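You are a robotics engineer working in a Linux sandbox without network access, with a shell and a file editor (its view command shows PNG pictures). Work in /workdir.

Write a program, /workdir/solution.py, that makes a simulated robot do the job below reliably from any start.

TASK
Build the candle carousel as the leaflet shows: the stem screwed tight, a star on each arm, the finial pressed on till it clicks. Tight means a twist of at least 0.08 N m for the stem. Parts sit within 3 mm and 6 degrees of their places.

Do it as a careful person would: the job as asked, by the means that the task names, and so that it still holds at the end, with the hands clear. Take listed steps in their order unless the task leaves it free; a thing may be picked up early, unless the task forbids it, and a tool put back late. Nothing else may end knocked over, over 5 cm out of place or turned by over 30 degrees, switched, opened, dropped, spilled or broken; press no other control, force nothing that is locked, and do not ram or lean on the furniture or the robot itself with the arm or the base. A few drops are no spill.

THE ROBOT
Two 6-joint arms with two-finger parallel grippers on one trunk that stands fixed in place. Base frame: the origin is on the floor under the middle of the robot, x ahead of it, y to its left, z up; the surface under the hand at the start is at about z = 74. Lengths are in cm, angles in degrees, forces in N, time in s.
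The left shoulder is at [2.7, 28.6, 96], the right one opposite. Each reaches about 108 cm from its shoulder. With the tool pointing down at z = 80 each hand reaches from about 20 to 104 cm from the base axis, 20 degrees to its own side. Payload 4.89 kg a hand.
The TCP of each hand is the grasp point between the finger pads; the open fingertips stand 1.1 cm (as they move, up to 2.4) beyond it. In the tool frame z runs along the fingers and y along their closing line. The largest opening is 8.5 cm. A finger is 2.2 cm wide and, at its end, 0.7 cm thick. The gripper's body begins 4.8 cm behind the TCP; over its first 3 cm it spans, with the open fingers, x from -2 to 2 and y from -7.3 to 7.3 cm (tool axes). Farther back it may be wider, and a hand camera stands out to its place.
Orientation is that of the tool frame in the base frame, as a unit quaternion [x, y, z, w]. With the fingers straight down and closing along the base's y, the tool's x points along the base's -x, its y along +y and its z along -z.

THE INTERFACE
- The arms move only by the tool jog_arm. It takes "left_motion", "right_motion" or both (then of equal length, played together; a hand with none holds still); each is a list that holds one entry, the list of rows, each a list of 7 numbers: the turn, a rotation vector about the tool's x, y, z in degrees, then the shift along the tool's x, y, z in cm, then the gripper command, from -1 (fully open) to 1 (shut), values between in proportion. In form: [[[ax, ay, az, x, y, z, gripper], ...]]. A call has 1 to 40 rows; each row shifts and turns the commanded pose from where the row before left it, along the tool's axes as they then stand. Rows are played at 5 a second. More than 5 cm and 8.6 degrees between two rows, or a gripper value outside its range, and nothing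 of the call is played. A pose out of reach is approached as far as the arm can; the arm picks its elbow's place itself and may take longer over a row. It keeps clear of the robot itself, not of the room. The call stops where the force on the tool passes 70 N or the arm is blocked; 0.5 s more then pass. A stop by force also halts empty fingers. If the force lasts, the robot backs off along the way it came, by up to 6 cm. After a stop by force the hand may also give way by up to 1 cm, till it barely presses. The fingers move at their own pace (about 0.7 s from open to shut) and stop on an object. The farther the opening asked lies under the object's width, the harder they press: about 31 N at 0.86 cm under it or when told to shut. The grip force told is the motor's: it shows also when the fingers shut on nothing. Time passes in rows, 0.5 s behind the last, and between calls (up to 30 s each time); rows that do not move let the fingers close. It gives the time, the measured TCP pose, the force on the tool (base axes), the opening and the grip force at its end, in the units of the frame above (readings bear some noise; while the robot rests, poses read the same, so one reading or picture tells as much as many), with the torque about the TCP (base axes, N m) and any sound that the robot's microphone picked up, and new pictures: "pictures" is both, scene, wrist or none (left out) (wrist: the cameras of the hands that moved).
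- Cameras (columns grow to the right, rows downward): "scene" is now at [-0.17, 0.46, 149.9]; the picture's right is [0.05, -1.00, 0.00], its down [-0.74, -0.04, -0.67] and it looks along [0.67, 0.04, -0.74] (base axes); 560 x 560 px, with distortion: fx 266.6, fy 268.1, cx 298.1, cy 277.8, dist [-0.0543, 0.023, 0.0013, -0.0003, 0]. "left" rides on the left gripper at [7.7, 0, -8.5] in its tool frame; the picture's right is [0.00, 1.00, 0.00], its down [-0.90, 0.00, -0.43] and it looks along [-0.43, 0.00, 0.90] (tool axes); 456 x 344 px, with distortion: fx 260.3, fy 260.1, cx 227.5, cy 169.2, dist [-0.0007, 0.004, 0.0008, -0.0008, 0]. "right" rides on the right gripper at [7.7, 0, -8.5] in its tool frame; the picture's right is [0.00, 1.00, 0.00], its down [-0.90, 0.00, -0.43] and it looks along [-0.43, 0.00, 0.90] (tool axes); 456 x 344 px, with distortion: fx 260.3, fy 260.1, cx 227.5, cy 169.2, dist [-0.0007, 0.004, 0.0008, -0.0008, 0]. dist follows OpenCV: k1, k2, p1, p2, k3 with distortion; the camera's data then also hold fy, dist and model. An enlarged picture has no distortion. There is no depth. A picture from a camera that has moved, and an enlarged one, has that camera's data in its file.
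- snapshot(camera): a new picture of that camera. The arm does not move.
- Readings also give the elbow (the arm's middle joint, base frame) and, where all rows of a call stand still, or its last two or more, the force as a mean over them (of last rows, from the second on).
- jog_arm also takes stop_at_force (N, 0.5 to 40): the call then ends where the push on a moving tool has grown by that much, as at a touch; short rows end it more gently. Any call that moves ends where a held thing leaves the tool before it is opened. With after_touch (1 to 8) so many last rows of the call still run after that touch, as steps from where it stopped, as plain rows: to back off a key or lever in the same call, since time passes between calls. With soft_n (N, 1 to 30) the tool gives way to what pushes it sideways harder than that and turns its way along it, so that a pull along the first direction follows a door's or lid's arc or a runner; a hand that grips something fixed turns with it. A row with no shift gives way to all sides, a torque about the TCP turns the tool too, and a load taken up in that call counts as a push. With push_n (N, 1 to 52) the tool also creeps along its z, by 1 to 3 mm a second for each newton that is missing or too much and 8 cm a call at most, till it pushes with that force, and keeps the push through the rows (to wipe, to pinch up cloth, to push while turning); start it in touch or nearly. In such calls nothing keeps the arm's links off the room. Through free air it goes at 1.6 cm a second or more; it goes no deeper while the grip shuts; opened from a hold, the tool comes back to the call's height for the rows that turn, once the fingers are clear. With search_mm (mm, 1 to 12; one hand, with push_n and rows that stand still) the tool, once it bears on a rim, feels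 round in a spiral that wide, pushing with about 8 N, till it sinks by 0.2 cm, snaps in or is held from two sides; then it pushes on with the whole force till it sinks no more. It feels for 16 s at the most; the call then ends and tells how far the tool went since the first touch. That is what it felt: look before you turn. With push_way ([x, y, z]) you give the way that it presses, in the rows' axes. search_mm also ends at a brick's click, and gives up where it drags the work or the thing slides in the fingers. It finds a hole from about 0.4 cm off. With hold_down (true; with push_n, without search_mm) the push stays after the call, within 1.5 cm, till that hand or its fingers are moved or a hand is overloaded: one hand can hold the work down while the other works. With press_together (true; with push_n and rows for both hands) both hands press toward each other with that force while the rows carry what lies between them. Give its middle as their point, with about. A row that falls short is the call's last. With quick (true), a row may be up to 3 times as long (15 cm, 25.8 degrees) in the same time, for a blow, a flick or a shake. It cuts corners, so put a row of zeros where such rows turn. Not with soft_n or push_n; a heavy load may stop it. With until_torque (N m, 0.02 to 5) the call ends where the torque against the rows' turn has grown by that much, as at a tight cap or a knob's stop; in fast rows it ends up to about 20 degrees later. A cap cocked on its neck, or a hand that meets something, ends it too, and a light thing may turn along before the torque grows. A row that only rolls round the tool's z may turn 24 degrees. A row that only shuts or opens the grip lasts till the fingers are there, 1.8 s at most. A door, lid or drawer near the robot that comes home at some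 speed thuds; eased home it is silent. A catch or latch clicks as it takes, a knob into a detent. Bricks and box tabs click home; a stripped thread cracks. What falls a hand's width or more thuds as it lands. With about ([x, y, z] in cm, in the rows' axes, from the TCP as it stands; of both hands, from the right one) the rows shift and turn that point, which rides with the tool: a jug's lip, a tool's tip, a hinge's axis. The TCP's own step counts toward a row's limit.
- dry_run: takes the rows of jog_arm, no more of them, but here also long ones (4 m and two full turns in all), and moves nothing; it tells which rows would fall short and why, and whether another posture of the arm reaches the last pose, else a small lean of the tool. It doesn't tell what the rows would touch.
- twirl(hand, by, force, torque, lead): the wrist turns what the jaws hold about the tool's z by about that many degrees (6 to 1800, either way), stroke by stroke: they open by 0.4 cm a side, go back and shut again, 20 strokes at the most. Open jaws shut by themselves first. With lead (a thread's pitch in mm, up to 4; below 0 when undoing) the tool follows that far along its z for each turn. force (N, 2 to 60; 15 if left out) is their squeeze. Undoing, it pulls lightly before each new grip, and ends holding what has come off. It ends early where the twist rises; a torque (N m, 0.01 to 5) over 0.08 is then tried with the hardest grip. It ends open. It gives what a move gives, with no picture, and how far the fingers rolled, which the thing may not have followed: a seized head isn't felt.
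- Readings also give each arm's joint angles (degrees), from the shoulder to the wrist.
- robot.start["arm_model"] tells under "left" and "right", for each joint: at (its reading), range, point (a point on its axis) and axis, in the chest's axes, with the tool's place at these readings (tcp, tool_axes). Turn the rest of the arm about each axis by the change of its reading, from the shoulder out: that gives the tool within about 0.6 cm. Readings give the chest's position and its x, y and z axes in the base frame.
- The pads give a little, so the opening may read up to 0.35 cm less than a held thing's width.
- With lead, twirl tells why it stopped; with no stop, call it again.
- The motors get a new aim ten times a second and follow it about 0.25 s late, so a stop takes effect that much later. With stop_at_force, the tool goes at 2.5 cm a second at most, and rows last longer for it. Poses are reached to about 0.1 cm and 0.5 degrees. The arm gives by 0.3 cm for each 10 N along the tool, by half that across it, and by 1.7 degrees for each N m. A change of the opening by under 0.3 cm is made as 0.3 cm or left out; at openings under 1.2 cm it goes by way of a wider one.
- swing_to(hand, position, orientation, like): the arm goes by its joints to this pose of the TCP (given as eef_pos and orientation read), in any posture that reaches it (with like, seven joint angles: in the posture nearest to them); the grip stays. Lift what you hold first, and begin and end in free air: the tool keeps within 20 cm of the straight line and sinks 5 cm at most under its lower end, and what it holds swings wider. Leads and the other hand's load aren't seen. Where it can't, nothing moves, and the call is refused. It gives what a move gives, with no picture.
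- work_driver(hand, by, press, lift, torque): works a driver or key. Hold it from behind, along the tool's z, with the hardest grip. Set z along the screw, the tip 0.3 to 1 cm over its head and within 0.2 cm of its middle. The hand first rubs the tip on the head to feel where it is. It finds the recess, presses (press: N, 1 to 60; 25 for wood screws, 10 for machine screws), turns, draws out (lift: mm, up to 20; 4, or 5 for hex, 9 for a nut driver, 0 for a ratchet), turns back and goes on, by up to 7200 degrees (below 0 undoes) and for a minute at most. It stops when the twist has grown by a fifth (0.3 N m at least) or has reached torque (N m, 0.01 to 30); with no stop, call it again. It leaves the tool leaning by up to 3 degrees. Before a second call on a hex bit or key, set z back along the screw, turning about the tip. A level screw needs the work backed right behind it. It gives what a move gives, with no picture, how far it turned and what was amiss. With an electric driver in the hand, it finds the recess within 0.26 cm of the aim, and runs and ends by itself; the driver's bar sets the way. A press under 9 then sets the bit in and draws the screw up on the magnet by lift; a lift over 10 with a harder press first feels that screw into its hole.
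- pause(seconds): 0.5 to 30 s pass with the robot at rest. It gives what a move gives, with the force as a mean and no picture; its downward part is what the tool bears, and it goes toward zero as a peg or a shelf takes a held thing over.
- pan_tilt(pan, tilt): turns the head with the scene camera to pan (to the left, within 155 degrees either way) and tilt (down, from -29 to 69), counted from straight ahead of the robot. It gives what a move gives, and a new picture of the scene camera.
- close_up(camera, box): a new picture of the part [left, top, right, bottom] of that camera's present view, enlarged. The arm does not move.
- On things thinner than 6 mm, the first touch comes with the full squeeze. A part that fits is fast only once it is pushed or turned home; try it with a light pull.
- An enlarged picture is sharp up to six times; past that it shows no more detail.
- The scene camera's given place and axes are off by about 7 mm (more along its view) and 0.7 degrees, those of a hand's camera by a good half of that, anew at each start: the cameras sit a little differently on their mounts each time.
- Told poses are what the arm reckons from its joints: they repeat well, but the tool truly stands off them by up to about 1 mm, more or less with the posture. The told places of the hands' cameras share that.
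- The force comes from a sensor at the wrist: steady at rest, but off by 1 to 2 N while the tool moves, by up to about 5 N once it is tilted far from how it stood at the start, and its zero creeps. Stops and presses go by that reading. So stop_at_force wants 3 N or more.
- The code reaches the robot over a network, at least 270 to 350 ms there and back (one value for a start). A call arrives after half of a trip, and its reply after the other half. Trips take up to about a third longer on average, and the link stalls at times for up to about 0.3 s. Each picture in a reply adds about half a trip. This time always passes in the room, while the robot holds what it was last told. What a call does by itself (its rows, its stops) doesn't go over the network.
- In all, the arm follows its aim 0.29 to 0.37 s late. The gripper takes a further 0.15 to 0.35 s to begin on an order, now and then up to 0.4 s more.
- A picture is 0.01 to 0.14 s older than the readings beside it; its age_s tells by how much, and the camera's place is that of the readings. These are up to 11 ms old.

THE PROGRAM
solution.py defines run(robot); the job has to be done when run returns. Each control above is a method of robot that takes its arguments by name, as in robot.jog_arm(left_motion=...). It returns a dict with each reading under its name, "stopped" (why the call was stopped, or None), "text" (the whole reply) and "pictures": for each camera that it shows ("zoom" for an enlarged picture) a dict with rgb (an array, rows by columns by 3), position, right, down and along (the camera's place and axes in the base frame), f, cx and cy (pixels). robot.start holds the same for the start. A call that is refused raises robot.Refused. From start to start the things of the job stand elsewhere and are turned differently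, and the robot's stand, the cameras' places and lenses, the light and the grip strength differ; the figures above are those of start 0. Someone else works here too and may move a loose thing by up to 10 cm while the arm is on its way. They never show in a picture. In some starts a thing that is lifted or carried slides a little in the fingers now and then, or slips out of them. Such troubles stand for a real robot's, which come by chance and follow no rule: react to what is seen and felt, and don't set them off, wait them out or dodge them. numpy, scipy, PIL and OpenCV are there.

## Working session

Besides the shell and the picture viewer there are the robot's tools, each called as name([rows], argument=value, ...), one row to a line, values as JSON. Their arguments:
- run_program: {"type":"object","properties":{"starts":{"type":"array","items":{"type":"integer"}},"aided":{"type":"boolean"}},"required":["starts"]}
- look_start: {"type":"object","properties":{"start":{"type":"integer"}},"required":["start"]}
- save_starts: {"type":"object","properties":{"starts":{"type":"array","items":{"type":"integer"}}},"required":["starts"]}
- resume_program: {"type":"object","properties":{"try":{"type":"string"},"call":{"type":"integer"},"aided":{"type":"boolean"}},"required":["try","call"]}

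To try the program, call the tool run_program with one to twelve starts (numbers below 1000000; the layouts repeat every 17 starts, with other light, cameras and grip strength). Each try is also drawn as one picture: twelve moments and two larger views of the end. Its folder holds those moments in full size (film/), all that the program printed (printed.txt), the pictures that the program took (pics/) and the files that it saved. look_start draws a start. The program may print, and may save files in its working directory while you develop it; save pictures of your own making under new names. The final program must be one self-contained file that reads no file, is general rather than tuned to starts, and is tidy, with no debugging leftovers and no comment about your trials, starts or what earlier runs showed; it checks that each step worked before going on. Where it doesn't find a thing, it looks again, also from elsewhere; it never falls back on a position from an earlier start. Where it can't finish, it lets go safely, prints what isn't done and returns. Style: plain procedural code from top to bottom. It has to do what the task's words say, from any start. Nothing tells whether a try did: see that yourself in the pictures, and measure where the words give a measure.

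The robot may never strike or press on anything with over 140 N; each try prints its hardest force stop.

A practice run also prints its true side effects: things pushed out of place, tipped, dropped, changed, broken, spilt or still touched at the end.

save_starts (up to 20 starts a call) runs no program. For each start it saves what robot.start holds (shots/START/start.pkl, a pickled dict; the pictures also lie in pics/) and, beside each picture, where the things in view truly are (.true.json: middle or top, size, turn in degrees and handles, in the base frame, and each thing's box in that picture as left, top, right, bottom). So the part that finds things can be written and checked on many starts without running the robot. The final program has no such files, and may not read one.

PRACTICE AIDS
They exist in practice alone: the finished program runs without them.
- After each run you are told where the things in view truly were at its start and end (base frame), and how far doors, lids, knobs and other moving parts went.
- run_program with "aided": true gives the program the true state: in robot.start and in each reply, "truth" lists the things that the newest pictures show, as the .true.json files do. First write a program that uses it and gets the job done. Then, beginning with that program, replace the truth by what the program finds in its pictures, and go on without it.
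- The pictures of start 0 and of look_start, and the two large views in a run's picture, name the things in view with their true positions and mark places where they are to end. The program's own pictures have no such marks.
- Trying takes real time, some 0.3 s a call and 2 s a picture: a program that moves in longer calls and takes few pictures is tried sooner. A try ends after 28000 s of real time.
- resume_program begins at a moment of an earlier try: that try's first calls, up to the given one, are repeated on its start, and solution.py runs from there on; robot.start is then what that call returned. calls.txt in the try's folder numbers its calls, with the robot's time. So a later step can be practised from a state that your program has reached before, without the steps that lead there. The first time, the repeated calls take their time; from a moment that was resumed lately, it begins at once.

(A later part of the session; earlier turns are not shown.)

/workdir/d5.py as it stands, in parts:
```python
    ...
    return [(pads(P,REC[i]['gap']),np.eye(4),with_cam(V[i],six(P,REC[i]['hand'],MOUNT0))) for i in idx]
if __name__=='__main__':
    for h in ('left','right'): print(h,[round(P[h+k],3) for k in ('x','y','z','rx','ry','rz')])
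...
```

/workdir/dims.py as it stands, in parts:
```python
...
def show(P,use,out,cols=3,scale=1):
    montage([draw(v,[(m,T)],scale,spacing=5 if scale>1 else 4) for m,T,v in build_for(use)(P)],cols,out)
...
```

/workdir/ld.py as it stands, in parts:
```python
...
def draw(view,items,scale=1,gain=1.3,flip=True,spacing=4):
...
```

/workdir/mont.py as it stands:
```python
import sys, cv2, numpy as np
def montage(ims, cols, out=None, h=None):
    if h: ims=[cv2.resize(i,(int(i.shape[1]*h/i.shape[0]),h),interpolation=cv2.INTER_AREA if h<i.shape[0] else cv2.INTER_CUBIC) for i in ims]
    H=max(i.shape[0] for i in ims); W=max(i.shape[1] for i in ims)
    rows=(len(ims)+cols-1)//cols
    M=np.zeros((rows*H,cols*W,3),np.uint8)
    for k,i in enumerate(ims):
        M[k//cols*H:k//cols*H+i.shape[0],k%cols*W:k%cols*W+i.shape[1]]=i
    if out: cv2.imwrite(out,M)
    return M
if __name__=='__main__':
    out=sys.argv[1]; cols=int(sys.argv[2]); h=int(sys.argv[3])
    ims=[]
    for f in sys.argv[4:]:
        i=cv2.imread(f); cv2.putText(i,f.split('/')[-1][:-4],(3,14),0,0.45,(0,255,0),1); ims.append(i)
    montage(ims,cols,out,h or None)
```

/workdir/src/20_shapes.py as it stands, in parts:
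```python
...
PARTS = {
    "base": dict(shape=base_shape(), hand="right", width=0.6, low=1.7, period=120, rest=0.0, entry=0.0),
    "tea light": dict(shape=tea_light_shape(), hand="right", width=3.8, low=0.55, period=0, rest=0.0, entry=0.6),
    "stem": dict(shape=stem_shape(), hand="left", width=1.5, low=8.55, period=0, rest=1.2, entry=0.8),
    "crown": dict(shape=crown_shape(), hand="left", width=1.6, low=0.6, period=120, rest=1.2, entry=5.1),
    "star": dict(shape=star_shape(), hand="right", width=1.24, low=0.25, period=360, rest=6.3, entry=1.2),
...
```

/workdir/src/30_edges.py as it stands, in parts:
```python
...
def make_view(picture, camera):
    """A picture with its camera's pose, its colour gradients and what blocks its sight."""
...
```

```bash
cd /workdir && cat runs/014_start0/log.txt | cut -c1-170
```

```text
[2|2.5]    calibrate pads 0.78 (0.44 0.12 -0.62) yaw 0.3 tilt 0.2 d (0.44 0.12 -0.62) (-0.2 -0.1 0.3) 0.4s
[4|2.5] calibrate left True (-0.14 0.17 0.73)
[6|6.5]    calibrate pads 0.79 (-0.19 0.43 -0.32) yaw -0.1 tilt 0.1 d (-0.19 0.43 -0.32) (-0.1 0.1 -0.1) 0.4s
[8|6.5] calibrate right True (-0.39 -0.36 0.19)
[10|6.5] survey sta(94.3 -31.4) sta(93.6 -24.4) sta(92.9 -17.4) bas(92.4 -2.4) tea(72.0 -29.2) tea(80.0 -24.4) tea(74.0 -16.4) fan(82.8 34.0) ste(81.6 12.4) cro(82.4 22.0
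[12|14.6]    sight base 0.68 (92.15 -2.75 74.04) yaw 0.9 tilt 0.0 d (-0.25 -0.35 0.04) (0.0 -0.0 0.9) 2.9s
[12|14.6] choose_grasp base att (5 -19 -1)
[15|22.4]    sight base 0.07 (92.17 -2.60 74.07) yaw 5.4 tilt 0.0 d (0.02 0.15 0.03) (-0.0 0.0 4.6) 0.8s
[16|26.3] PRINT Setback: the base was not where the fingers came down.
[19|29.2] survey sta(94.7 -31.4) sta(94.0 -24.4) sta(93.3 -17.4) bas(99.2 -3.2) tea(80.0 -24.4) tea(72.0 -29.2) tea(74.4 -16.8) fan(82.8 34.0) ste(81.6 12.4) cro(82.4 22.
[21|34.3]    sight base 0.68 (98.79 -3.46 74.00) yaw 0.8 tilt 0.0 d (-0.41 -0.26 0.00) (0.0 0.0 -0.0) 2.3s
[21|34.3] choose_grasp base att (7 -24 1)
[24|41.0]    sight base 0.62 (98.82 -3.47 74.04) yaw 0.8 tilt 0.0 d (0.02 -0.01 0.04) (0.0 0.0 -0.0) 0.8s
[28|47.9] home_in miss (-0.051 -0.044 -0.072)
[29|49.9] set_fingers 0.0 -> 0.53 F(0.1 0.0 -0.1)
[31|57.3] set_fingers 1.5 -> 1.61 F(0.5 1.2 0.6)
[33|59.0]    sight base 0.63 (78.44 -6.11 74.02) yaw 0.4 tilt 0.0 d (0.02 0.03 0.02) (-0.0 -0.0 -0.5) 1.5s
[33|59.0] choose_grasp tea light att (0 -15 -4)
[35|63.5]    sight tea light 0.80 (79.84 -24.23 74.15) yaw 0.0 tilt 0.0 d (-0.16 0.17 0.15) (-0.0 -0.0 -0.0) 0.4s
[35|63.5] choose_grasp tea light att (-0 -15 -4)
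[38|68.0]    sight tea light 0.83 (79.87 -24.24 74.10) yaw 0.0 tilt 0.1 d (0.02 -0.01 -0.05) (0.0 0.1 0.0) 0.4s
[42|74.4] home_in miss (-0.060 0.061 0.003)
[43|76.2] set_fingers 0.0 -> 3.76 F(-0.2 1.2 0.4)
[46|80.7]    sight base 0.65 (78.42 -6.11 74.03) yaw 0.4 tilt 0.0 d (-0.02 0.01 0.00) (0.0 0.0 0.0) 0.6s
[47|80.7]    measure_load tea light 0.71 (82.80 -6.10 78.97) yaw 15.3 tilt 0.2 d (0.01 -0.06 -0.02) (-0.1 -0.1 0.0) 0.6s
[49|86.9] home_in miss (-0.003 0.006 -0.020)
[50|90.2]     jog_arm r (82.62 -6.17 78.05) F (0.5 0.5 1.1) gap 3.76 stopped in row 12 (right hand): the force on the tool changed by as much as was asked; the 
[51|90.2]    measure_load tea light 0.77 (82.84 -6.10 75.00) yaw 15.5 tilt 0.1 d (0.01 0.00 -0.01) (0.0 -0.1 0.0) 0.6s
[51|90.2] is_seated tea light True d (0.02 -0.02 0.07) tilt 0.1 dyaw 0.2
[52|93.1] set_fingers 4.8 -> 4.75 F(0.2 0.4 0.4)
[54|94.8]    sight tea light 0.84 (82.85 -6.08 75.00) yaw 15.4 tilt 0.1 d (0.03 0.00 0.07) (0.0 0.0 -0.0) 0.4s
[54|94.8] is_seated tea light True d (0.03 0.00 0.07) tilt 0.1 dyaw 0.0
[54|94.8] choose_grasp tea light att (0 -15 0)
[56|98.3]    sight tea light 0.84 (72.05 -29.31 74.10) yaw -0.0 tilt 0.1 d (0.05 -0.11 0.10) (0.1 -0.1 -0.0) 0.4s
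[56|98.3] choose_grasp tea light att (0 -15 1)
[59|102.7]    sight tea light 0.84 (72.06 -29.30 74.10) yaw -0.0 tilt 0.0 d (0.00 0.01 0.00) (-0.1 0.1 0.0) 0.4s
[63|109.2] home_in miss (0.072 -0.022 -0.059)
[64|111.6] set_fingers 0.0 -> 3.81 F(0.7 0.2 3.1)
[67|116.4]    sight base 0.64 (78.44 -6.06 74.01) yaw 0.4 tilt 0.0 d (0.02 0.05 -0.01) (-0.0 -0.0 0.0) 0.5s
[68|116.4]    measure_load tea light 0.76 (76.11 -2.21 78.90) yaw 15.7 tilt 0.1 d (-0.02 0.02 -0.02) (-0.0 0.1 0.0) 0.7s
[70|122.3] home_in miss (0.020 -0.011 0.023)
[71|125.2]     jog_arm r (75.82 -2.37 78.13) F (0.7 0.6 1.0) gap 3.81 stopped in row 10 (right hand): the force on the tool changed by as much as was asked; the 
[72|125.2]    measure_load tea light 0.76 (76.17 -2.25 75.01) yaw 15.4 tilt 0.2 d (0.02 0.01 -0.01) (-0.0 -0.1 -0.0) 0.3s
[72|125.2] is_seated tea light True d (-0.05 0.01 0.10) tilt 0.2 dyaw 0.0
[73|127.6] set_fingers 4.8 -> 4.84 F(0.3 0.5 0.4)
[75|129.4]    sight tea light 0.84 (76.16 -2.22 75.01) yaw 15.4 tilt 0.2 d (-0.05 0.04 0.10) (0.1 -0.2 -0.0) 0.4s
[75|129.4] is_seated tea light True d (-0.05 0.04 0.10) tilt 0.2 dyaw -0.0
[75|129.4] choose_grasp tea light att (7 -13 22)
[77|132.5]    sight tea light 0.81 (74.19 -16.60 74.07) yaw -0.0 tilt 0.1 d (-0.21 0.20 0.07) (0.1 -0.0 -0.0) 0.3s
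[77|132.5] choose_grasp tea light att (8 -13 22)
[80|136.7]    sight tea light 0.84 (74.18 -16.59 74.12) yaw -0.0 tilt 0.1 d (-0.01 0.02 0.05) (0.0 0.0 0.0) 0.4s
[84|143.2] home_in miss (-0.047 -0.066 0.010)
[85|145.6] set_fingers 0.0 -> 3.81 F(0.8 0.1 0.6)
[88|149.4]    sight base 0.62 (78.45 -6.11 74.02) yaw 0.4 tilt 0.0 d (0.01 -0.05 0.01) (-0.0 -0.0 0.0) 0.6s
[89|149.4]    measure_load tea light 0.76 (76.26 -9.81 79.01) yaw -14.3 tilt 0.3 d (-0.03 0.03 -0.03) (0.1 0.2 0.0) 0.4s
[94|159.4] home_in miss (0.060 -0.021 0.015)
[95|162.5]     jog_arm r (76.03 -9.99 78.07) F (0.2 0.8 1.2) gap 3.81 stopped in row 11 (right hand): the force on the tool changed by as much as was asked; the 
[96|162.5]    measure_load tea light 0.78 (76.24 -9.92 75.01) yaw -14.9 tilt 0.3 d (0.01 0.01 -0.01) (0.1 -0.1 0.0) 0.6s
[96|162.5] is_seated tea light True d (-0.04 0.01 0.09) tilt 0.3 dyaw -0.2
[97|165.4] set_fingers 4.8 -> 4.84 F(0.0 0.8 0.3)
[99|167.2]    sight tea light 0.84 (76.24 -9.91 75.00) yaw -14.6 tilt 0.1 d (-0.04 0.03 0.08) (0.1 -0.1 -0.0) 0.4s
[99|167.2] is_seated tea light True d (-0.04 0.03 0.08) tilt 0.1 dyaw -0.0
[102|170.6] survey sta(94.3 -31.4) sta(93.6 -24.4) sta(92.9 -17.4) bas(78.4 -5.6) fan(82.8 34.0) ste(82.0 12.0) cro(82.4 22.0) fin(78.0 -40.0)
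[104|174.8]    sight base 0.64 (78.45 -6.10 74.02) yaw 0.1 tilt 0.0 d (0.05 -0.50 0.02) (-0.0 -0.0 -0.3) 2.3s
[104|174.8] choose_grasp base att (-34 -9 -102)
[107|183.8]    sight base 0.61 (78.42 -6.14 74.00) yaw 0.3 tilt 0.1 d (-0.02 -0.05 -0.02) (0.0 -0.1 0.3) 0.7s
[111|190.5] home_in miss (-0.038 0.013 -0.017)
[112|192.1] set_fingers 0.0 -> 0.53 F(-0.7 -1.0 -0.7)
[114|196.9] set_fingers 1.5 -> 1.61 F(-0.5 -0.6 -0.7)
[116|198.7]    sight base 0.66 (75.64 -7.98 74.01) yaw 0.3 tilt 0.0 d (0.06 0.00 -0.02) (0.0 -0.0 0.2) 1.3s
[117|204.2] choose_grasp stem att (-4 -14 -3)
[119|206.5]    sight stem 0.73 (81.85 12.13 75.14) yaw 0.0 tilt 0.1 d (-0.15 0.13 -0.06) (0.1 0.0 0.0) 0.5s
[119|206.5] choose_grasp stem att (-4 -14 -3)
[122|213.5]    sight stem 0.79 (81.92 12.09 75.09) yaw 0.0 tilt 0.2 d (0.07 -0.04 -0.05) (-0.1 0.2 0.0) 0.4s
[122|213.5] home_in miss (0.007 -0.011 -0.001)
[123|216.2] set_fingers 0.0 -> 1.47 F(0.0 0.1 1.1)
[126|220.4]    sight base 0.65 (75.55 -8.02 73.99) yaw 0.4 tilt 0.1 d (-0.09 -0.05 -0.02) (0.0 -0.0 0.1) 0.5s
[127|220.4]    measure_load stem 0.69 (75.64 -8.04 80.21) yaw -14.9 tilt 0.3 d (-0.01 -0.01 -0.07) (0.0 0.5 0.0) 0.5s
[130|227.8] home_in miss (0.005 0.019 -0.057)
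[131|231.6]     jog_arm l (75.32 -7.88 87.02) F (3.1 -1.4 -3.1) gap 1.47 stopped in row 15 (left hand): the force on the tool changed by as much as was asked; the  
[132|231.6]    measure_load stem 0.68 (75.61 -8.06 75.80) yaw -14.4 tilt 0.5 d (-0.07 0.05 0.02) (0.1 0.4 -0.0) 0.5s
[132|231.6] is_seated stem True d (0.06 -0.04 -0.09) tilt 0.5 dyaw 0.2
[133|234.3] set_fingers 2.5 -> 2.53 F(-0.2 0.5 -0.2)
[135|236.6]    sight stem 0.63 (75.57 -7.99 75.89) yaw -14.6 tilt 0.2 d (0.02 0.03 -0.00) (-0.1 0.2 0.0) 0.4s
[135|236.6] is_seated stem True d (0.02 0.03 -0.00) tilt 0.2 dyaw 0.0
[136|236.6]    sight base 0.62 (75.58 -7.99 74.00) yaw 0.3 tilt 0.1 d (0.03 0.03 0.00) (0.0 -0.0 -0.1) 0.7s
[136|236.6] choose_grasp stem att (0 -0 -3)
[139|244.8]    sight stem 0.70 (75.58 -8.03 75.82) yaw -14.7 tilt 0.1 d (0.00 -0.04 -0.07) (-0.1 0.1 0.0) 0.4s
[140|247.2] home_in miss (0.015 -0.009 -0.103)
[141|248.9] set_fingers 0.0 -> 1.47 F(1.1 0.4 -0.2)
[142|313.4]     twirl l (75.57 -8.00 86.61) F (0.8 -0.6 0.5) gap 2.4  ['fingers rolled: 1050.0', 'strokes: 7']
[143|336.7]     twirl l (75.59 -7.99 86.60) F (1.5 -0.2 0.0) gap 2.4 the twist at the wrist rose to the torque asked for ['fingers rolled: 32.0', 'strokes: 2', 'stopped: 
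[144|338.0] set_fingers 3.4 -> 3.41 F(1.7 -0.1 -0.1)
[145|340.4] choose_grasp crown att (-2 -15 -1)
[147|343.4]    sight crown 0.63 (82.40 22.08 75.14) yaw 57.1 tilt 0.0 d (0.00 0.08 -0.06) (-0.0 0.0 3.1) 0.7s
[147|343.4] choose_grasp crown att (-5 -14 -14)
[150|348.4]    sight crown 0.59 (82.42 22.12 75.16) yaw 57.0 tilt 0.0 d (0.02 0.04 0.02) (0.0 -0.0 -0.1) 0.5s
[150|348.4] home_in miss (-0.007 -0.003 -0.015)
[151|351.0] set_fingers 0.0 -> 1.47 F(0.3 0.0 1.7)
[154|355.8]    sight base 0.58 (75.56 -7.97 73.94) yaw 0.4 tilt 0.1 d (-0.01 0.02 -0.06) (0.0 -0.0 0.1) 0.7s
[156|355.8]    measure_load crown 0.30 (75.08 -7.94 94.36) yaw 60.4 tilt 16.3 d (-0.33 0.04 0.17) (15.7 4.8 -0.2) 0.7s
[156|355.8] PRINT Setback: the crown can't be made out in the fingers.
[158|360.1]    sight base 0.58 (75.62 -7.96 73.92) yaw 0.4 tilt 0.1 d (0.06 0.02 -0.02) (0.0 -0.0 0.1) 0.8s
[160|360.1]    measure_load crown 0.31 (75.80 -8.01 94.03) yaw 63.4 tilt 1.3 d (0.16 -0.05 -0.11) (-1.1 -0.2 2.8) 0.9s
[165|371.5] home_in miss (-0.084 -0.033 -0.027)
[166|374.0]     jog_arm l (75.21 -7.84 93.90) F (-0.1 -0.3 1.6) gap 1.47 stopped in row 8 (left hand): the force on the tool changed by as much as was asked; the c 
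[167|374.0]    measure_load crown 0.62 (75.42 -7.88 90.65) yaw 64.6 tilt 1.9 d (-0.17 0.06 0.11) (1.5 0.2 4.3) 0.7s
[167|374.0] is_seated crown False d (-0.20 0.11 5.13) tilt 1.9 dyaw 4.2
[170|379.4]    sight base 0.60 (75.55 -8.02 73.93) yaw 0.4 tilt 0.1 d (-0.06 -0.05 0.01) (-0.0 -0.0 -0.1) 0.7s
[172|379.4]    measure_load crown 0.58 (75.66 -8.03 94.13) yaw 60.6 tilt 0.5 d (0.01 -0.01 0.00) (-0.4 0.0 0.1) 0.7s
[173|385.0] home_in miss (-0.011 -0.010 -0.041)
[174|391.4]     jog_arm l (75.30 -7.95 88.78) F (0.6 -0.4 1.7) gap 1.47 stopped in row 28 (left hand): the force on the tool changed by as much as was asked; the  
[175|391.4]    measure_load crown 0.59 (75.56 -8.04 85.53) yaw 60.5 tilt 0.8 d (-0.02 0.01 -0.00) (0.6 -0.0 -0.1) 0.7s
[175|391.4] is_seated crown True d (-0.01 -0.00 0.00) tilt 0.8 dyaw 0.1
[176|394.1] set_fingers 2.5 -> 2.53 F(0.3 -0.6 1.1)
[178|395.9]    sight crown 0.58 (75.56 -8.00 85.54) yaw 60.6 tilt 0.2 d (-0.01 0.03 0.00) (0.1 -0.0 0.2) 0.6s
[178|395.9] is_seated crown True d (-0.01 0.03 0.00) tilt 0.2 dyaw 0.2
[179|400.1] choose_grasp star att (2 -15 8)
[181|402.6]    sight star 0.58 (94.24 -31.44 80.28) yaw -175.4 tilt 0.2 d (-0.09 -0.07 -0.02) (-0.1 0.1 -1.4) 0.7s
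[181|402.6] choose_grasp star att (6 -14 28)
[184|407.8]    sight star 0.63 (94.26 -31.46 80.33) yaw -175.4 tilt 0.2 d (0.02 -0.02 0.05) (-0.1 0.0 0.0) 0.5s
[188|414.3] home_in miss (-0.006 0.062 0.002)
[189|415.8] set_fingers 0.0 -> 1.17 F(-0.2 1.1 0.0)
[192|423.2]    sight crown 0.60 (75.53 -8.00 85.58) yaw 60.5 tilt 0.2 d (-0.03 0.00 0.05) (-0.1 0.1 -0.1) 0.4s
[193|423.2]    measure_load star 0.59 (78.55 -2.40 90.51) yaw 55.9 tilt 0.9 d (-0.06 0.03 -0.01) (0.2 0.6 -5.0) 0.5s
[198|433.2] home_in miss (0.003 0.040 -0.001)
[199|437.8]     jog_arm r (78.79 -2.14 88.60) F (0.0 -0.5 0.6) gap 1.17 stopped in row 19 (right hand): the force on the tool changed by as much as was asked; the 
[200|437.8]    measure_load star 0.59 (78.78 -2.42 85.70) yaw 60.4 tilt 0.3 d (0.00 0.00 0.00) (-0.0 -0.1 0.0) 0.6s
[200|437.8] is_seated star True d (0.09 0.01 -0.19) tilt 0.3 dyaw -0.1
[201|440.7] set_fingers 2.2 -> 2.16 F(-0.1 -1.0 -0.3)
[203|442.5]    sight crown 0.62 (75.61 -8.00 85.65) yaw 60.1 tilt 3.7 d (0.07 0.00 0.07) (0.4 3.5 -0.4) 0.6s
[204|442.5]    sight star 0.68 (78.76 -2.42 85.70) yaw 60.3 tilt 3.4 d (-0.09 -0.04 0.14) (0.1 3.3 0.2) 0.5s
[204|442.5] is_seated star True d (-0.09 -0.04 0.14) tilt 3.4 dyaw 0.2
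[204|442.5] choose_grasp star att (2 -15 3)
[206|448.6]    sight star 0.59 (93.72 -24.50 80.30) yaw -175.4 tilt 0.1 d (0.12 -0.10 0.00) (-0.1 0.1 -1.4) 0.6s
[206|448.6] choose_grasp star att (1 -15 2)
[209|453.2]    sight star 0.64 (93.71 -24.49 80.30) yaw -175.6 tilt 0.2 d (-0.01 0.00 0.00) (-0.1 -0.0 -0.1) 0.4s
[209|453.2] home_in miss (0.014 -0.010 0.014)
[210|455.9] set_fingers 0.0 -> 1.23 F(0.3 -0.1 0.6)
[213|461.3]    sight crown 0.31 (75.61 -7.90 85.71) yaw 59.3 tilt 5.1 d (0.01 0.10 0.06) (1.0 1.2 -0.9) 0.6s
[214|461.3]    measure_load star 0.60 (69.14 -8.04 90.79) yaw -179.3 tilt 0.5 d (-0.01 0.02 -0.02) (-0.4 0.0 0.6) 0.6s
[216|467.3] home_in miss (0.016 0.004 -0.036)
[217|470.6]     jog_arm r (68.99 -7.68 89.73) F (-0.5 0.7 0.6) gap 1.23 stopped in row 12 (right hand): the force on the tool changed by as much as was asked; the 
[218|470.6]    measure_load star 0.64 (69.32 -7.69 86.85) yaw 179.4 tilt 0.2 d (-0.00 -0.00 0.00) (0.1 0.0 0.2) 0.5s
[218|470.6] is_seated star False d (-0.01 0.01 0.41) tilt 0.2 dyaw 0.4
[221|475.0]    sight crown 0.33 (75.69 -8.07 85.74) yaw 60.3 tilt 4.0 d (0.08 -0.17 0.03) (-0.4 -1.0 1.1) 0.6s
[222|475.0]    measure_load star 0.59 (69.33 -7.73 91.12) yaw 178.8 tilt 0.5 d (0.00 0.00 -0.00) (-0.1 -0.0 -0.2) 0.6s
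[224|481.2] home_in miss (-0.002 0.007 0.007)
[225|486.2]     jog_arm r (69.02 -8.04 88.73) F (-0.6 0.4 -0.5) gap 1.23 stopped in row 21 (right hand): the force on the tool changed by as much as was asked; the 
[226|486.2]    measure_load star 0.65 (69.34 -8.03 85.84) yaw -179.8 tilt 0.2 d (-0.00 -0.00 -0.00) (0.1 -0.0 0.1) 0.8s
[226|486.2] is_seated star True d (-0.03 -0.01 -0.54) tilt 0.2 dyaw 0.0
[227|489.1] set_fingers 2.2 -> 2.24 F(0.3 0.3 -0.4)
[229|490.9]    sight crown 0.54 (75.74 -7.99 85.62) yaw 60.3 tilt 3.0 d (0.05 0.08 -0.12) (-3.8 -2.4 -0.1) 0.8s
[230|490.9]    sight star 0.71 (69.34 -8.00 85.88) yaw 179.6 tilt 3.1 d (0.04 -0.04 0.12) (2.4 2.1 -0.8) 0.6s
[230|490.9] is_seated star True d (0.04 -0.04 0.12) tilt 3.1 dyaw -0.7
[230|490.9] choose_grasp star att (2 -15 -1)
[232|496.3]    sight star 0.59 (93.14 -17.49 80.28) yaw -175.6 tilt 0.2 d (0.27 -0.05 -0.02) (-0.1 0.1 -1.6) 0.7s
[232|496.3] choose_grasp star att (1 -15 -3)
[235|501.1]    sight star 0.63 (93.15 -17.52 80.27) yaw -175.4 tilt 0.1 d (0.02 -0.03 -0.01) (0.1 0.0 0.2) 0.4s
[239|507.5] home_in miss (0.073 0.080 0.013)
[240|509.1] set_fingers 0.0 -> 1.23 F(-0.2 0.8 0.9)
[243|516.3]    sight crown 0.34 (75.54 -7.98 85.75) yaw 59.3 tilt 5.2 d (-0.20 0.01 0.13) (-2.3 0.3 -0.9) 0.5s
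[244|516.3]    measure_load star 0.58 (78.97 -13.48 90.95) yaw -59.9 tilt 0.3 d (0.07 0.01 0.02) (-0.2 0.2 -0.4) 0.7s
[245|520.8] home_in miss (-0.017 -0.004 0.027)
[246|524.7]     jog_arm r (78.82 -13.74 89.59) F (-0.2 -0.7 2.4) gap 1.23 stopped in row 15 (right hand): the force on the tool changed by as much as was asked; the 
[247|524.7]    measure_load star 0.62 (78.62 -13.42 86.74) yaw -60.3 tilt 0.3 d (0.01 -0.00 0.00) (0.0 0.0 0.3) 0.6s
[247|524.7] is_seated star True d (0.05 0.01 0.11) tilt 0.3 dyaw 0.4
[248|527.3] set_fingers 2.2 -> 2.24 F(-0.2 -0.9 1.2)
[250|529.0]    sight crown 0.51 (75.55 -7.80 85.55) yaw 59.6 tilt 1.4 d (0.01 0.19 -0.20) (3.6 -2.0 0.2) 0.7s
[251|529.0]    sight star 0.67 (78.78 -13.46 86.07) yaw -50.9 tilt 0.2 d (0.12 -0.11 0.08) (0.1 0.1 9.6) 0.6s
[251|529.0] is_seated star True d (0.12 -0.11 0.08) tilt 0.2 dyaw 9.6
[252|535.5] choose_grasp fan att (0 -15 -4)
[254|537.8]    sight fan 0.75 (83.05 34.09 75.17) yaw -3.1 tilt 0.0 d (0.25 0.09 -0.03) (0.0 0.0 -3.1) 0.9s
[254|537.8] choose_grasp fan att (-1 -15 -8)
[257|542.9]    sight fan 0.71 (83.06 34.08 75.17) yaw -3.2 tilt 0.2 d (0.01 -0.00 0.00) (0.1 0.1 -0.1) 0.7s
[257|542.9] home_in miss (-0.016 0.003 -0.024)
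[258|545.9] set_fingers 0.0 -> 1.61 F(0.5 -1.0 0.8)
[261|551.3]    sight base 0.55 (75.59 -8.01 73.98) yaw 0.4 tilt 0.1 d (0.04 0.02 0.04) (0.0 -0.0 0.0) 0.7s
[263|551.3]    measure_load fan 0.68 (75.63 -8.07 94.07) yaw -30.1 tilt 0.0 d (-0.01 -0.00 0.00) (-0.0 0.0 0.1) 1.0s
[264|556.9] home_in miss (0.004 0.006 0.005)
[265|562.3]     jog_arm l (75.28 -7.85 91.28) F (0.1 -0.9 1.0) gap 1.61 stopped in row 23 (left hand): the force on the tool changed by as much as was asked; the  
[266|562.3]    measure_load fan 0.68 (75.55 -8.02 87.38) yaw -30.6 tilt 0.0 d (0.00 -0.00 -0.00) (-0.1 -0.0 -0.0) 0.9s
[266|562.3] is_seated fan True d (-0.04 0.01 0.00) tilt 0.0 dyaw -0.2
[267|565.3] set_fingers 2.6 -> 2.6 F(0.1 -0.8 0.3)
[269|567.1]    sight fan 0.76 (75.53 -8.03 87.39) yaw -30.6 tilt 0.1 d (-0.06 -0.00 0.01) (0.0 0.1 -0.2) 0.8s
[269|567.1] is_seated fan True d (-0.06 -0.00 0.01) tilt 0.1 dyaw -0.2
[270|571.6] choose_grasp finial att (-4 -14 -7)
[272|573.9]    sight finial 0.50 (78.05 -40.06 73.96) yaw -0.0 tilt 0.1 d (0.05 -0.06 -0.04) (0.1 -0.1 -0.0) 0.4s
[272|573.9] choose_grasp finial att (-4 -15 -6)
[275|579.0]    sight finial 0.51 (78.09 -40.06 73.99) yaw -0.0 tilt 0.2 d (0.04 0.00 0.03) (0.0 -0.1 -0.0) 0.5s
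[279|585.5] home_in miss (0.034 -0.022 0.027)
[280|587.0] set_fingers 0.0 -> 1.43 F(0.1 -0.2 -0.1)
[283|592.0]    sight base 0.54 (75.67 -7.92 73.99) yaw 0.2 tilt 0.0 d (0.09 0.10 0.01) (-0.0 -0.0 -0.1) 0.7s
[285|592.0]    measure_load finial 0.42 (75.84 -7.91 93.89) yaw 30.5 tilt 2.5 d (0.31 0.12 -0.30) (0.7 2.2 -0.0) 0.7s
[290|603.1] home_in miss (0.018 0.019 0.038)
[291|606.1]     jog_arm r (74.89 -8.19 93.56) F (-0.4 0.1 0.8) gap 1.43 stopped in row 11 (right hand): the force on the tool changed by as much as was asked; the 
[292|606.1]    measure_load finial 0.41 (75.75 -7.90 90.29) yaw 30.5 tilt 1.3 d (0.09 0.04 -0.09) (0.7 0.6 -0.0) 0.7s
[292|606.1] is_seated finial False d (0.05 0.01 0.30) tilt 1.3 dyaw 0.3
[295|610.5]    sight base 0.55 (75.68 -7.96 74.04) yaw 0.2 tilt 0.1 d (0.01 -0.04 0.05) (0.0 -0.0 -0.0) 0.7s
[297|610.5]    measure_load finial 0.42 (75.80 -7.87 94.20) yaw 30.0 tilt 0.5 d (0.03 0.01 -0.02) (0.1 -0.3 0.0) 0.7s
[302|621.5] home_in miss (0.066 0.006 -0.022)
[303|624.7]     jog_arm r (74.81 -8.26 93.58) F (-0.2 -0.6 0.8) gap 1.43 stopped in row 12 (right hand): the force on the tool changed by as much as was asked; the 
[304|624.7]    measure_load finial 0.41 (75.70 -8.03 90.32) yaw 30.0 tilt 0.5 d (-0.03 -0.01 0.03) (0.1 -0.1 0.0) 0.7s
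[304|624.7] is_seated finial False d (-0.02 -0.07 0.27) tilt 0.5 dyaw -0.2
[307|629.1]    sight base 0.55 (75.68 -7.94 74.03) yaw 0.2 tilt 0.1 d (-0.01 0.01 -0.02) (-0.0 -0.0 0.0) 0.6s
[309|629.1]    measure_load finial 0.42 (75.71 -7.91 94.22) yaw 30.0 tilt 0.1 d (0.02 0.00 -0.02) (-0.1 0.1 -0.0) 0.6s
[314|640.0] home_in miss (-0.013 -0.049 -0.047)
[315|643.3]     jog_arm r (74.81 -8.19 93.57) F (-0.1 -0.2 1.0) gap 1.43 stopped in row 12 (right hand): the force on the tool changed by as much as was asked; the 
[316|643.3]    measure_load finial 0.40 (75.73 -7.95 90.33) yaw 30.5 tilt 0.2 d (-0.03 -0.00 0.02) (0.1 -0.2 0.0) 0.7s
[316|643.3] is_seated finial False d (0.02 -0.02 0.30) tilt 0.2 dyaw 0.3
[319|647.6]    sight base 0.55 (75.67 -7.93 74.03) yaw 0.2 tilt 0.1 d (-0.02 0.01 0.00) (0.0 -0.0 -0.0) 0.7s
[321|647.6]    measure_load finial 0.41 (75.72 -7.94 94.21) yaw 30.0 tilt 0.4 d (0.02 0.01 -0.02) (-0.0 -0.0 0.0) 0.6s
[322|653.0] home_in miss (-0.002 0.005 -0.019)
[323|656.2]     jog_arm r (74.81 -8.18 93.57) F (-0.4 0.1 0.1) gap 1.43 stopped in row 11 (right hand): the force on the tool changed by as much as was asked; the 
[324|656.2]    measure_load finial 0.40 (75.73 -7.95 90.32) yaw 30.0 tilt 0.1 d (-0.01 -0.01 0.01) (-0.0 0.2 0.0) 0.7s
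[324|656.2] is_seated finial False d (0.03 -0.01 0.29) tilt 0.1 dyaw -0.1
[327|660.5]    sight base 0.54 (75.63 -7.97 74.03) yaw 0.2 tilt 0.1 d (-0.05 -0.04 -0.00) (-0.0 -0.0 0.0) 0.7s
[329|660.5]    measure_load finial 0.42 (75.69 -7.91 94.29) yaw 30.6 tilt 0.6 d (0.02 0.01 -0.01) (0.0 -0.3 0.0) 0.4s
[334|671.3] home_in miss (0.055 -0.049 0.105)
[335|674.2]     jog_arm r (74.72 -8.13 93.55) F (0.0 -1.1 1.3) gap 1.43 stopped in row 10 (right hand): the force on the tool changed by as much as was asked; the 
[336|674.2]    measure_load finial 0.40 (75.63 -7.92 90.28) yaw 30.1 tilt 0.4 d (-0.00 -0.00 0.00) (-0.0 0.0 0.0) 0.4s
[336|674.2] is_seated finial True d (-0.05 0.05 0.25) tilt 0.4 dyaw -0.1
[337|676.7] set_fingers 2.4 -> 2.4 F(0.0 -0.8 0.5)
[339|678.7]    sight finial 0.27 (76.54 -7.94 90.06) yaw 30.4 tilt 7.3 d (0.85 0.03 0.03) (-5.9 -4.6 -0.0) 0.4s
[339|678.7] PRINT Setback: the finial does not sit in its place.
[342|682.0] survey sta(94.3 -31.4) sta(93.6 -24.4) sta(92.9 -17.4) bas(75.6 -7.6) fin(86.4 6.0)
[342|682.0] choose_grasp finial att (0 -15 -24)
[344|687.2]    sight finial 0.04 (86.96 7.16 74.00) yaw 0.0 tilt 0.0 d (0.56 1.16 -0.00) (-0.0 -0.0 0.0) 0.4s
[347|690.9] survey sta(94.7 -31.8) sta(94.0 -24.8) sta(93.3 -17.8) bas(76.4 -7.6) fin(87.2 -4.0)
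[347|690.9] choose_grasp finial att (0 -0 148)
[349|698.7]    sight finial 0.06 (86.67 -5.22 74.02) yaw 0.0 tilt 0.0 d (-0.53 -1.22 0.02) (-0.0 -0.0 -0.0) 0.3s
[352|705.1] survey sta(94.3 -31.4) sta(93.6 -24.4) sta(92.9 -17.4) bas(76.0 -7.6) fin(92.8 16.4)
[355|709.2] survey sta(94.3 -31.4) sta(93.6 -24.4) sta(92.9 -17.4) fin(82.0 -0.4)
[355|709.2] PRINT Setback: the finial was not found.
[358|712.9] survey sta(94.2 -31.8) sta(94.0 -24.8) sta(93.8 -17.8) bas(75.6 -7.6) fin(86.4 6.4)
[358|712.9] choose_grasp finial att (4 -14 -9)
[360|718.0]    sight finial 0.03 (88.40 7.44 74.01) yaw 0.0 tilt 0.0 d (2.00 1.04 0.01) (0.0 0.0 0.0) 0.4s
[363|721.6] survey sta(94.3 -31.8) sta(93.6 -24.8) sta(92.9 -17.8) bas(76.4 -7.6) fin(87.2 -4.0)
[363|721.6] choose_grasp finial att (0 -0 148)
[365|729.4]    sight finial 0.04 (87.65 -5.39 74.01) yaw 0.0 tilt 0.0 d (0.45 -1.39 0.01) (0.0 0.0 -0.0) 0.5s
[368|736.0] survey sta(94.3 -31.4) sta(93.6 -24.4) sta(92.9 -17.4) bas(76.0 -7.6) fin(92.8 16.4)
[371|740.1] survey sta(94.3 -31.4) sta(93.6 -24.4) sta(92.9 -17.4) bas(80.0 -8.4) fin(82.4 0.0)
[371|740.1] PRINT Setback: the finial was not found.
[374|744.0] survey sta(94.3 -31.4) sta(93.6 -24.4) sta(92.9 -17.4) bas(75.6 -7.6) fin(86.4 6.4)
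[374|744.0] choose_grasp finial att (4 -14 -9)
[376|749.1]    sight finial 0.03 (87.78 8.23 74.01) yaw 0.0 tilt 0.0 d (1.38 1.83 0.01) (0.0 0.0 0.0) 0.4s
[379|752.6] survey sta(94.7 -31.8) sta(94.0 -24.8) sta(93.3 -17.8) bas(76.4 -7.6) fin(87.2 -4.0)
[379|752.6] choose_grasp finial att (0 -0 148)
[381|760.4]    sight finial 0.05 (84.77 -4.77 74.03) yaw -0.0 tilt 0.0 d (-2.43 -0.77 0.03) (0.0 -0.0 -0.0) 0.4s
[384|767.1] survey sta(94.3 -31.4) sta(93.6 -24.4) sta(92.9 -17.4) bas(76.0 -7.6) fin(82.4 0.8)
[387|771.3] survey sta(94.3 -31.4) sta(93.6 -24.4) sta(92.9 -17.4) bas(80.0 -8.4) fin(82.4 -0.4)
[387|771.3] PRINT Setback: the finial was not found.
[387|771.3] Traceback (most recent call last):
  File "solution.py", line 1160, in run
    try: _run(robot)
         ~~~~^^^^^^^
  File "solution.py", line 1115, in run
    with_retries(lambda: install("finial", lambda: any_turn(frame(16.0 * UP))))
    ~~~~~~~~~~~~^^^^^^^^^^^^^^^^^^^^^^^^^^^^^^^^^^^^^^^^^^^^^^^^^^^^^^^^^^^^^^^
  File "solution.py", line 975, in with_retries
    return step()
  File "solution.py", line 1115, in <lambda>
    with_retries(lambda: install("finial", lambda: any_turn(frame(16.0 * UP))))
                         ~~~~~~~^^^^^^^^^^^^^^^^^^^^^^^^^^^^^^^^^^^^^^^^^^^^^^
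  File "solution.py", line 1020, in install
    pose = find(hand, kind)
  File "solution.py", line 877, in find
    raise Setback(f"the {kind} was not found")
<run_path>.Setback: the finial was not found
```

View /workdir/runs/014_start0/film.png

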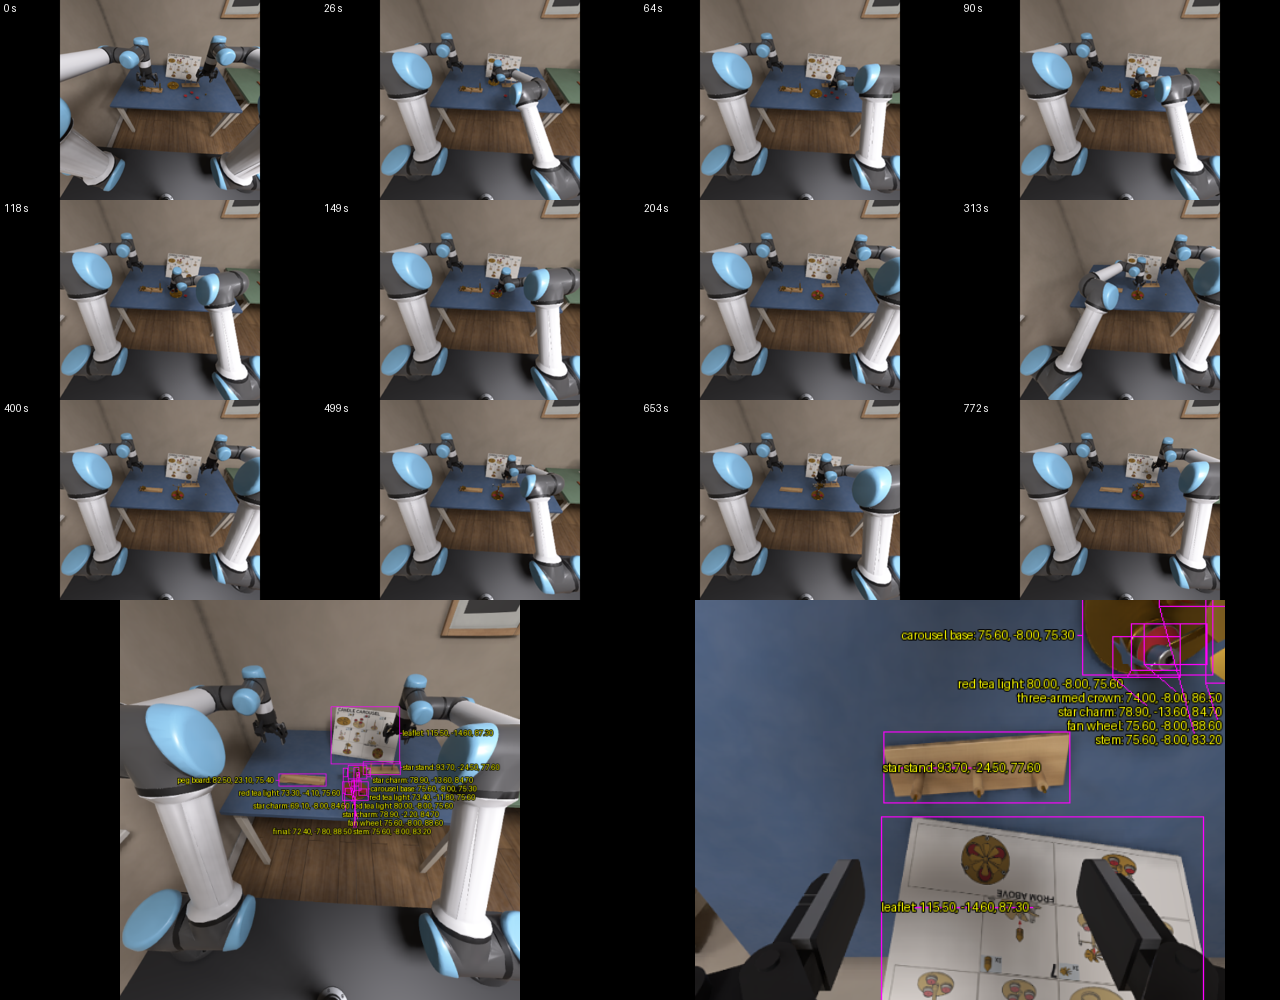

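```bash
cd /workdir; grep -n "finial\|crown\|star" runs/014_start1/log.txt | cut -c1-150 | tail -75; tail -8 runs/014_start1/log.txt | cut -c1-200
```

```text
89:[150|332.9] choose_grasp crown att (-1 -15 1)
90:[152|335.9]    sight crown 0.62 (91.05 22.91 75.05) yaw 39.4 tilt 0.0 d (0.25 -0.29 -0.15) (-0.0 0.0 -2.6) 0.6s
91:[152|335.9] choose_grasp crown att (-2 -15 -2)
92:[155|340.7]    sight crown 0.64 (91.07 22.93 75.01) yaw 39.4 tilt 0.0 d (0.02 0.01 -0.04) (0.0 -0.0 -0.0) 0.4s
96:[165|353.7]    measure_load crown 0.62 (74.69 -7.49 93.91) yaw 55.8 tilt 0.2 d (-0.01 0.01 -0.00) (0.1 0.1 -0.2) 0.7s
99:[171|369.8]    measure_load crown 0.64 (74.73 -7.50 85.44) yaw 55.4 tilt 0.4 d (0.00 0.01 0.00) (-0.0 -0.3 -0.3) 0.6s
100:[171|369.8] is_seated crown True d (-0.04 0.03 -0.00) tilt 0.4 dyaw -0.4
102:[174|374.3]    sight crown 0.59 (74.75 -7.49 85.41) yaw 55.4 tilt 0.2 d (-0.02 0.04 -0.03) (0.2 0.2 -0.4) 0.7s
103:[174|374.3] is_seated crown True d (-0.02 0.04 -0.03) tilt 0.2 dyaw -0.4
104:[175|378.6] choose_grasp star att (-1 -15 1)
105:[177|381.1]    sight star 0.57 (94.53 -32.76 80.27) yaw 179.4 tilt 0.1 d (0.37 -0.17 -0.03) (-0.1 0.1 1.4) 0.5s
106:[177|381.1] choose_grasp star att (5 -14 24)
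107:[180|386.2]    sight star 0.64 (94.60 -32.76 80.21) yaw 179.7 tilt 0.1 d (0.08 -0.00 -0.07) (0.0 0.1 0.3) 0.4s
110:[185|397.7]    sight crown 0.59 (74.65 -7.66 85.48) yaw 55.1 tilt 0.3 d (-0.10 -0.17 0.07) (-0.0 0.2 -0.3) 0.6s
111:[186|397.7]    measure_load star 0.56 (78.39 -2.22 90.50) yaw 54.7 tilt 0.5 d (0.00 0.04 0.01) (0.2 -0.3 -1.1) 0.5s
114:[193|412.4]    measure_load star 0.60 (78.41 -2.41 85.69) yaw 54.9 tilt 0.2 d (-0.00 0.00 0.00) (-0.1 -0.1 0.1) 0.6s
115:[193|412.4] is_seated star True d (0.10 -0.01 -0.07) tilt 0.2 dyaw -0.2
117:[196|416.8]    sight crown 0.63 (74.70 -7.63 85.59) yaw 55.4 tilt 3.1 d (0.05 0.03 0.11) (-0.2 2.8 0.2) 0.6s
118:[197|416.8]    sight star 0.66 (78.36 -2.38 85.66) yaw 54.6 tilt 3.4 d (-0.02 -0.08 0.10) (-0.2 3.4 -0.8) 0.3s
119:[197|416.8] is_seated star True d (-0.02 -0.08 0.10) tilt 3.4 dyaw -0.8
120:[197|416.8] choose_grasp star att (-1 -15 -4)
121:[199|422.8]    sight star 0.59 (94.62 -25.76 80.27) yaw 179.7 tilt 0.1 d (0.22 -0.16 -0.03) (-0.1 0.1 1.7) 0.6s
122:[199|422.8] choose_grasp star att (5 -14 19)
123:[202|427.8]    sight star 0.64 (94.64 -25.77 80.25) yaw 179.5 tilt 0.1 d (0.03 -0.01 -0.03) (0.0 0.0 -0.2) 0.4s
126:[210|441.8]    sight crown 0.46 (74.72 -7.63 85.62) yaw 55.1 tilt 3.2 d (0.02 0.00 0.03) (0.1 0.1 -0.2) 0.4s
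127:[211|441.8]    measure_load star 0.59 (68.40 -7.13 90.74) yaw 174.7 tilt 0.4 d (0.05 -0.02 -0.02) (0.3 0.2 -0.9) 0.7s
130:[218|456.8]    measure_load star 0.58 (68.40 -7.05 85.68) yaw 174.6 tilt 0.2 d (-0.01 -0.00 0.01) (-0.0 0.0 -0.2) 0.6s
131:[218|456.8] is_seated star True d (-0.00 -0.04 -0.43) tilt 0.2 dyaw -0.6
133:[221|461.2]    sight crown 0.53 (74.82 -7.62 85.59) yaw 55.0 tilt 3.7 d (0.09 0.00 -0.03) (-3.0 -1.1 -0.2) 0.5s
134:[222|461.2]    sight star 0.70 (68.41 -7.02 85.83) yaw 173.7 tilt 3.6 d (0.00 -0.03 0.11) (3.1 1.8 -1.5) 0.6s
135:[222|461.2] is_seated star True d (0.00 -0.03 0.11) tilt 3.6 dyaw -1.4
136:[222|461.2] choose_grasp star att (-1 -15 -9)
137:[224|466.6]    sight star 0.56 (94.65 -18.80 80.29) yaw 179.5 tilt 0.1 d (0.01 -0.20 -0.01) (0.0 0.1 1.5) 0.6s
138:[224|466.6] choose_grasp star att (-0 -15 -7)
139:[227|471.2]    sight star 0.59 (94.70 -18.77 80.28) yaw 179.5 tilt 0.1 d (0.05 0.03 -0.01) (-0.1 0.0 -0.0) 0.5s
142:[235|486.5]    sight crown 0.39 (74.82 -7.64 85.69) yaw 55.0 tilt 3.6 d (-0.00 -0.02 0.10) (0.1 -0.0 0.0) 0.5s
143:[236|486.5]    measure_load star 0.58 (77.41 -13.33 90.94) yaw -64.6 tilt 0.3 d (-0.02 -0.03 -0.03) (-0.2 0.0 0.1) 0.7s
145:[240|498.1]    measure_load star 0.64 (77.46 -13.29 85.60) yaw -64.9 tilt 0.3 d (-0.01 0.01 -0.01) (-0.2 -0.1 0.2) 0.6s
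146:[240|498.1] is_seated star True d (-0.03 0.05 -0.80) tilt 0.3 dyaw -0.0
147:[243|502.8]    sight crown 0.35 (74.79 -7.65 85.53) yaw 55.1 tilt 2.8 d (-0.03 -0.01 -0.16) (0.6 -0.5 0.0) 0.6s
148:[244|502.8]    measure_load star 0.58 (77.45 -13.32 91.22) yaw -65.2 tilt 0.4 d (0.00 -0.02 0.02) (-0.2 0.2 -0.2) 0.5s
151:[251|518.2]    measure_load star 0.63 (77.43 -13.36 85.62) yaw -64.4 tilt 0.5 d (-0.00 0.01 -0.01) (0.2 -0.1 0.2) 0.6s
152:[251|518.2] is_seated star True d (-0.04 0.01 -0.53) tilt 0.5 dyaw 0.5
154:[254|522.6]    sight crown 0.52 (74.81 -7.57 85.58) yaw 54.6 tilt 0.8 d (0.03 0.08 0.05) (1.6 -1.6 -0.5) 0.5s
155:[255|522.6]    sight star 0.70 (77.43 -13.34 86.00) yaw -64.1 tilt 0.1 d (-0.02 0.04 0.04) (-0.1 0.1 1.3) 0.5s
156:[255|522.6] is_seated star True d (-0.02 0.04 0.04) tilt 0.1 dyaw 1.3
172:[277|568.8] choose_grasp finial att (7 -13 41)
173:[279|571.4]    sight finial 0.50 (94.03 -41.47 73.99) yaw -0.0 tilt 0.1 d (0.03 0.13 -0.01) (0.1 -0.1 0.0) 0.4s
174:[279|571.4] choose_grasp finial att (11 -11 57)
175:[282|576.8]    sight finial 0.51 (94.05 -41.42 73.95) yaw -0.0 tilt 0.2 d (0.02 0.04 -0.04) (-0.0 -0.0 0.0) 0.4s
179:[291|589.3]    measure_load finial 0.43 (74.39 -7.63 94.13) yaw -33.9 tilt 1.6 d (-0.20 -0.04 0.21) (1.5 -1.1 0.0) 0.7s
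182:[298|602.5]    measure_load finial 0.42 (74.71 -7.57 90.69) yaw -34.7 tilt 0.4 d (-0.00 -0.01 0.00) (-0.1 -0.1 -0.0) 0.7s
183:[298|602.5] is_seated finial False d (-0.08 -0.02 0.77) tilt 0.4 dyaw -0.3
185:[303|606.9]    measure_load finial 0.44 (74.85 -7.60 94.17) yaw -34.3 tilt 0.2 d (0.02 0.01 -0.02) (-0.0 0.2 -0.0) 0.8s
188:[310|620.2]    measure_load finial 0.42 (74.69 -7.57 90.70) yaw -33.8 tilt 0.6 d (-0.01 -0.01 0.01) (-0.1 -0.1 -0.0) 0.7s
189:[310|620.2] is_seated finial False d (-0.06 0.01 0.71) tilt 0.6 dyaw -0.1
191:[315|624.5]    measure_load finial 0.43 (74.73 -7.52 94.20) yaw -33.8 tilt 0.6 d (-0.00 0.00 0.00) (0.2 0.2 0.0) 0.7s
194:[322|638.7]    measure_load finial 0.42 (74.68 -7.63 90.20) yaw -34.3 tilt 0.6 d (-0.00 -0.00 -0.01) (-0.4 0.3 -0.0) 0.7s
195:[322|638.7] is_seated finial False d (-0.06 -0.06 0.26) tilt 0.6 dyaw 0.1
197:[327|643.0]    measure_load finial 0.43 (74.75 -7.52 94.16) yaw -34.3 tilt 0.7 d (0.01 0.01 -0.00) (0.3 -0.2 0.0) 0.6s
200:[334|657.0]    measure_load finial 0.42 (74.69 -7.63 90.20) yaw -34.9 tilt 0.7 d (-0.02 -0.01 0.01) (-0.3 0.1 -0.0) 0.7s
201:[334|657.0] is_seated finial True d (-0.06 -0.05 0.25) tilt 0.7 dyaw -0.4
203:[337|661.8]    sight finial 0.49 (74.75 -7.61 90.11) yaw -34.5 tilt 0.3 d (-0.01 -0.03 0.16) (0.3 0.1 -0.0) 0.4s
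204:[337|661.8] is_seated finial True d (-0.01 -0.03 0.16) tilt 0.3 dyaw 0.0
[334|657.0]    measure_load finial 0.42 (74.69 -7.63 90.20) yaw -34.9 tilt 0.7 d (-0.02 -0.01 0.01) (-0.3 0.1 -0.0) 0.7s
[334|657.0] is_seated finial True d (-0.06 -0.05 0.25) tilt 0.7 dyaw -0.4
[335|659.9] set_fingers 2.4 -> 2.4 F(-0.2 0.2 0.8)
[337|661.8]    sight finial 0.49 (74.75 -7.61 90.11) yaw -34.5 tilt 0.3 d (-0.01 -0.03 0.16) (0.3 0.1 -0.0) 0.4s
[337|661.8] is_seated finial True d (-0.01 -0.03 0.16) tilt 0.3 dyaw 0.0
[338|661.8]    sight base 0.51 (74.77 -7.61 74.02) yaw -3.8 tilt 0.0 d (0.02 -0.03 0.07) (-0.0 0.0 0.6) 0.6s
[344|671.6] home_in miss (-0.042 -0.008 -0.025)
[345|676.6]     jog_arm r (74.69 -7.22 94.85) F (-0.8 -1.5 16.6) gap 0.0  ['heard: snap']
```

```bash
cd /workdir && cat > show.py <<'EOF'
"""dev: python3 show.py RUN call call ... -> v/show.png : the pictures of these fits with the fitted outline"""
from ld import *
def views(run):
    rec=pickle.load(open(f'/workdir/runs/{run}/rec.pkl','rb')); out={}
    for f in rec['fits']:
        c=rec['calls'][f['call']-1]; pics=c[2]['pictures']; p=pics.get('zoom') or list(pics.values())[0]
        out[f['call']]=(p,f)
    return rec,out
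def getview(p,f):
    v=make_view(p,f['camera']); v['boxes']=f['boxes']; v['screens']=f['screens']; return v
if __name__=='__main__':
    rec,V=views(sys.argv[1]); ims=[]
    for a in sys.argv[2:]:
        raw=a.endswith('r'); k=int(a.rstrip('r'))
        if k in V:
            p,f=V[k]; v=getview(p,f)
            im=draw(v,[] if raw else [(PARTS[f['kind']]['shape'],f['pose'])],spacing=5)
            cv2.putText(im,f"{k} {f['kind']} {f['score']:.2f}",(4,16),0,0.55,(0,255,255),1)
        else:
            pics=rec['calls'][k-1][2]['pictures']; p=pics.get('zoom') or list(pics.values())[0]
            im=cv2.convertScaleAbs(p['rgb'][::-1,::-1,::-1],alpha=1.3); cv2.putText(im,f"{k}",(4,16),0,0.55,(0,255,255),1)
        ims.append(im)
    montage(ims,min(3,len(ims)),'/workdir/v/show.png',344)
EOF
python3 show.py 014_start0 275 285 292 336 336r 339r 156 160 172
```

```text
(no output)
```

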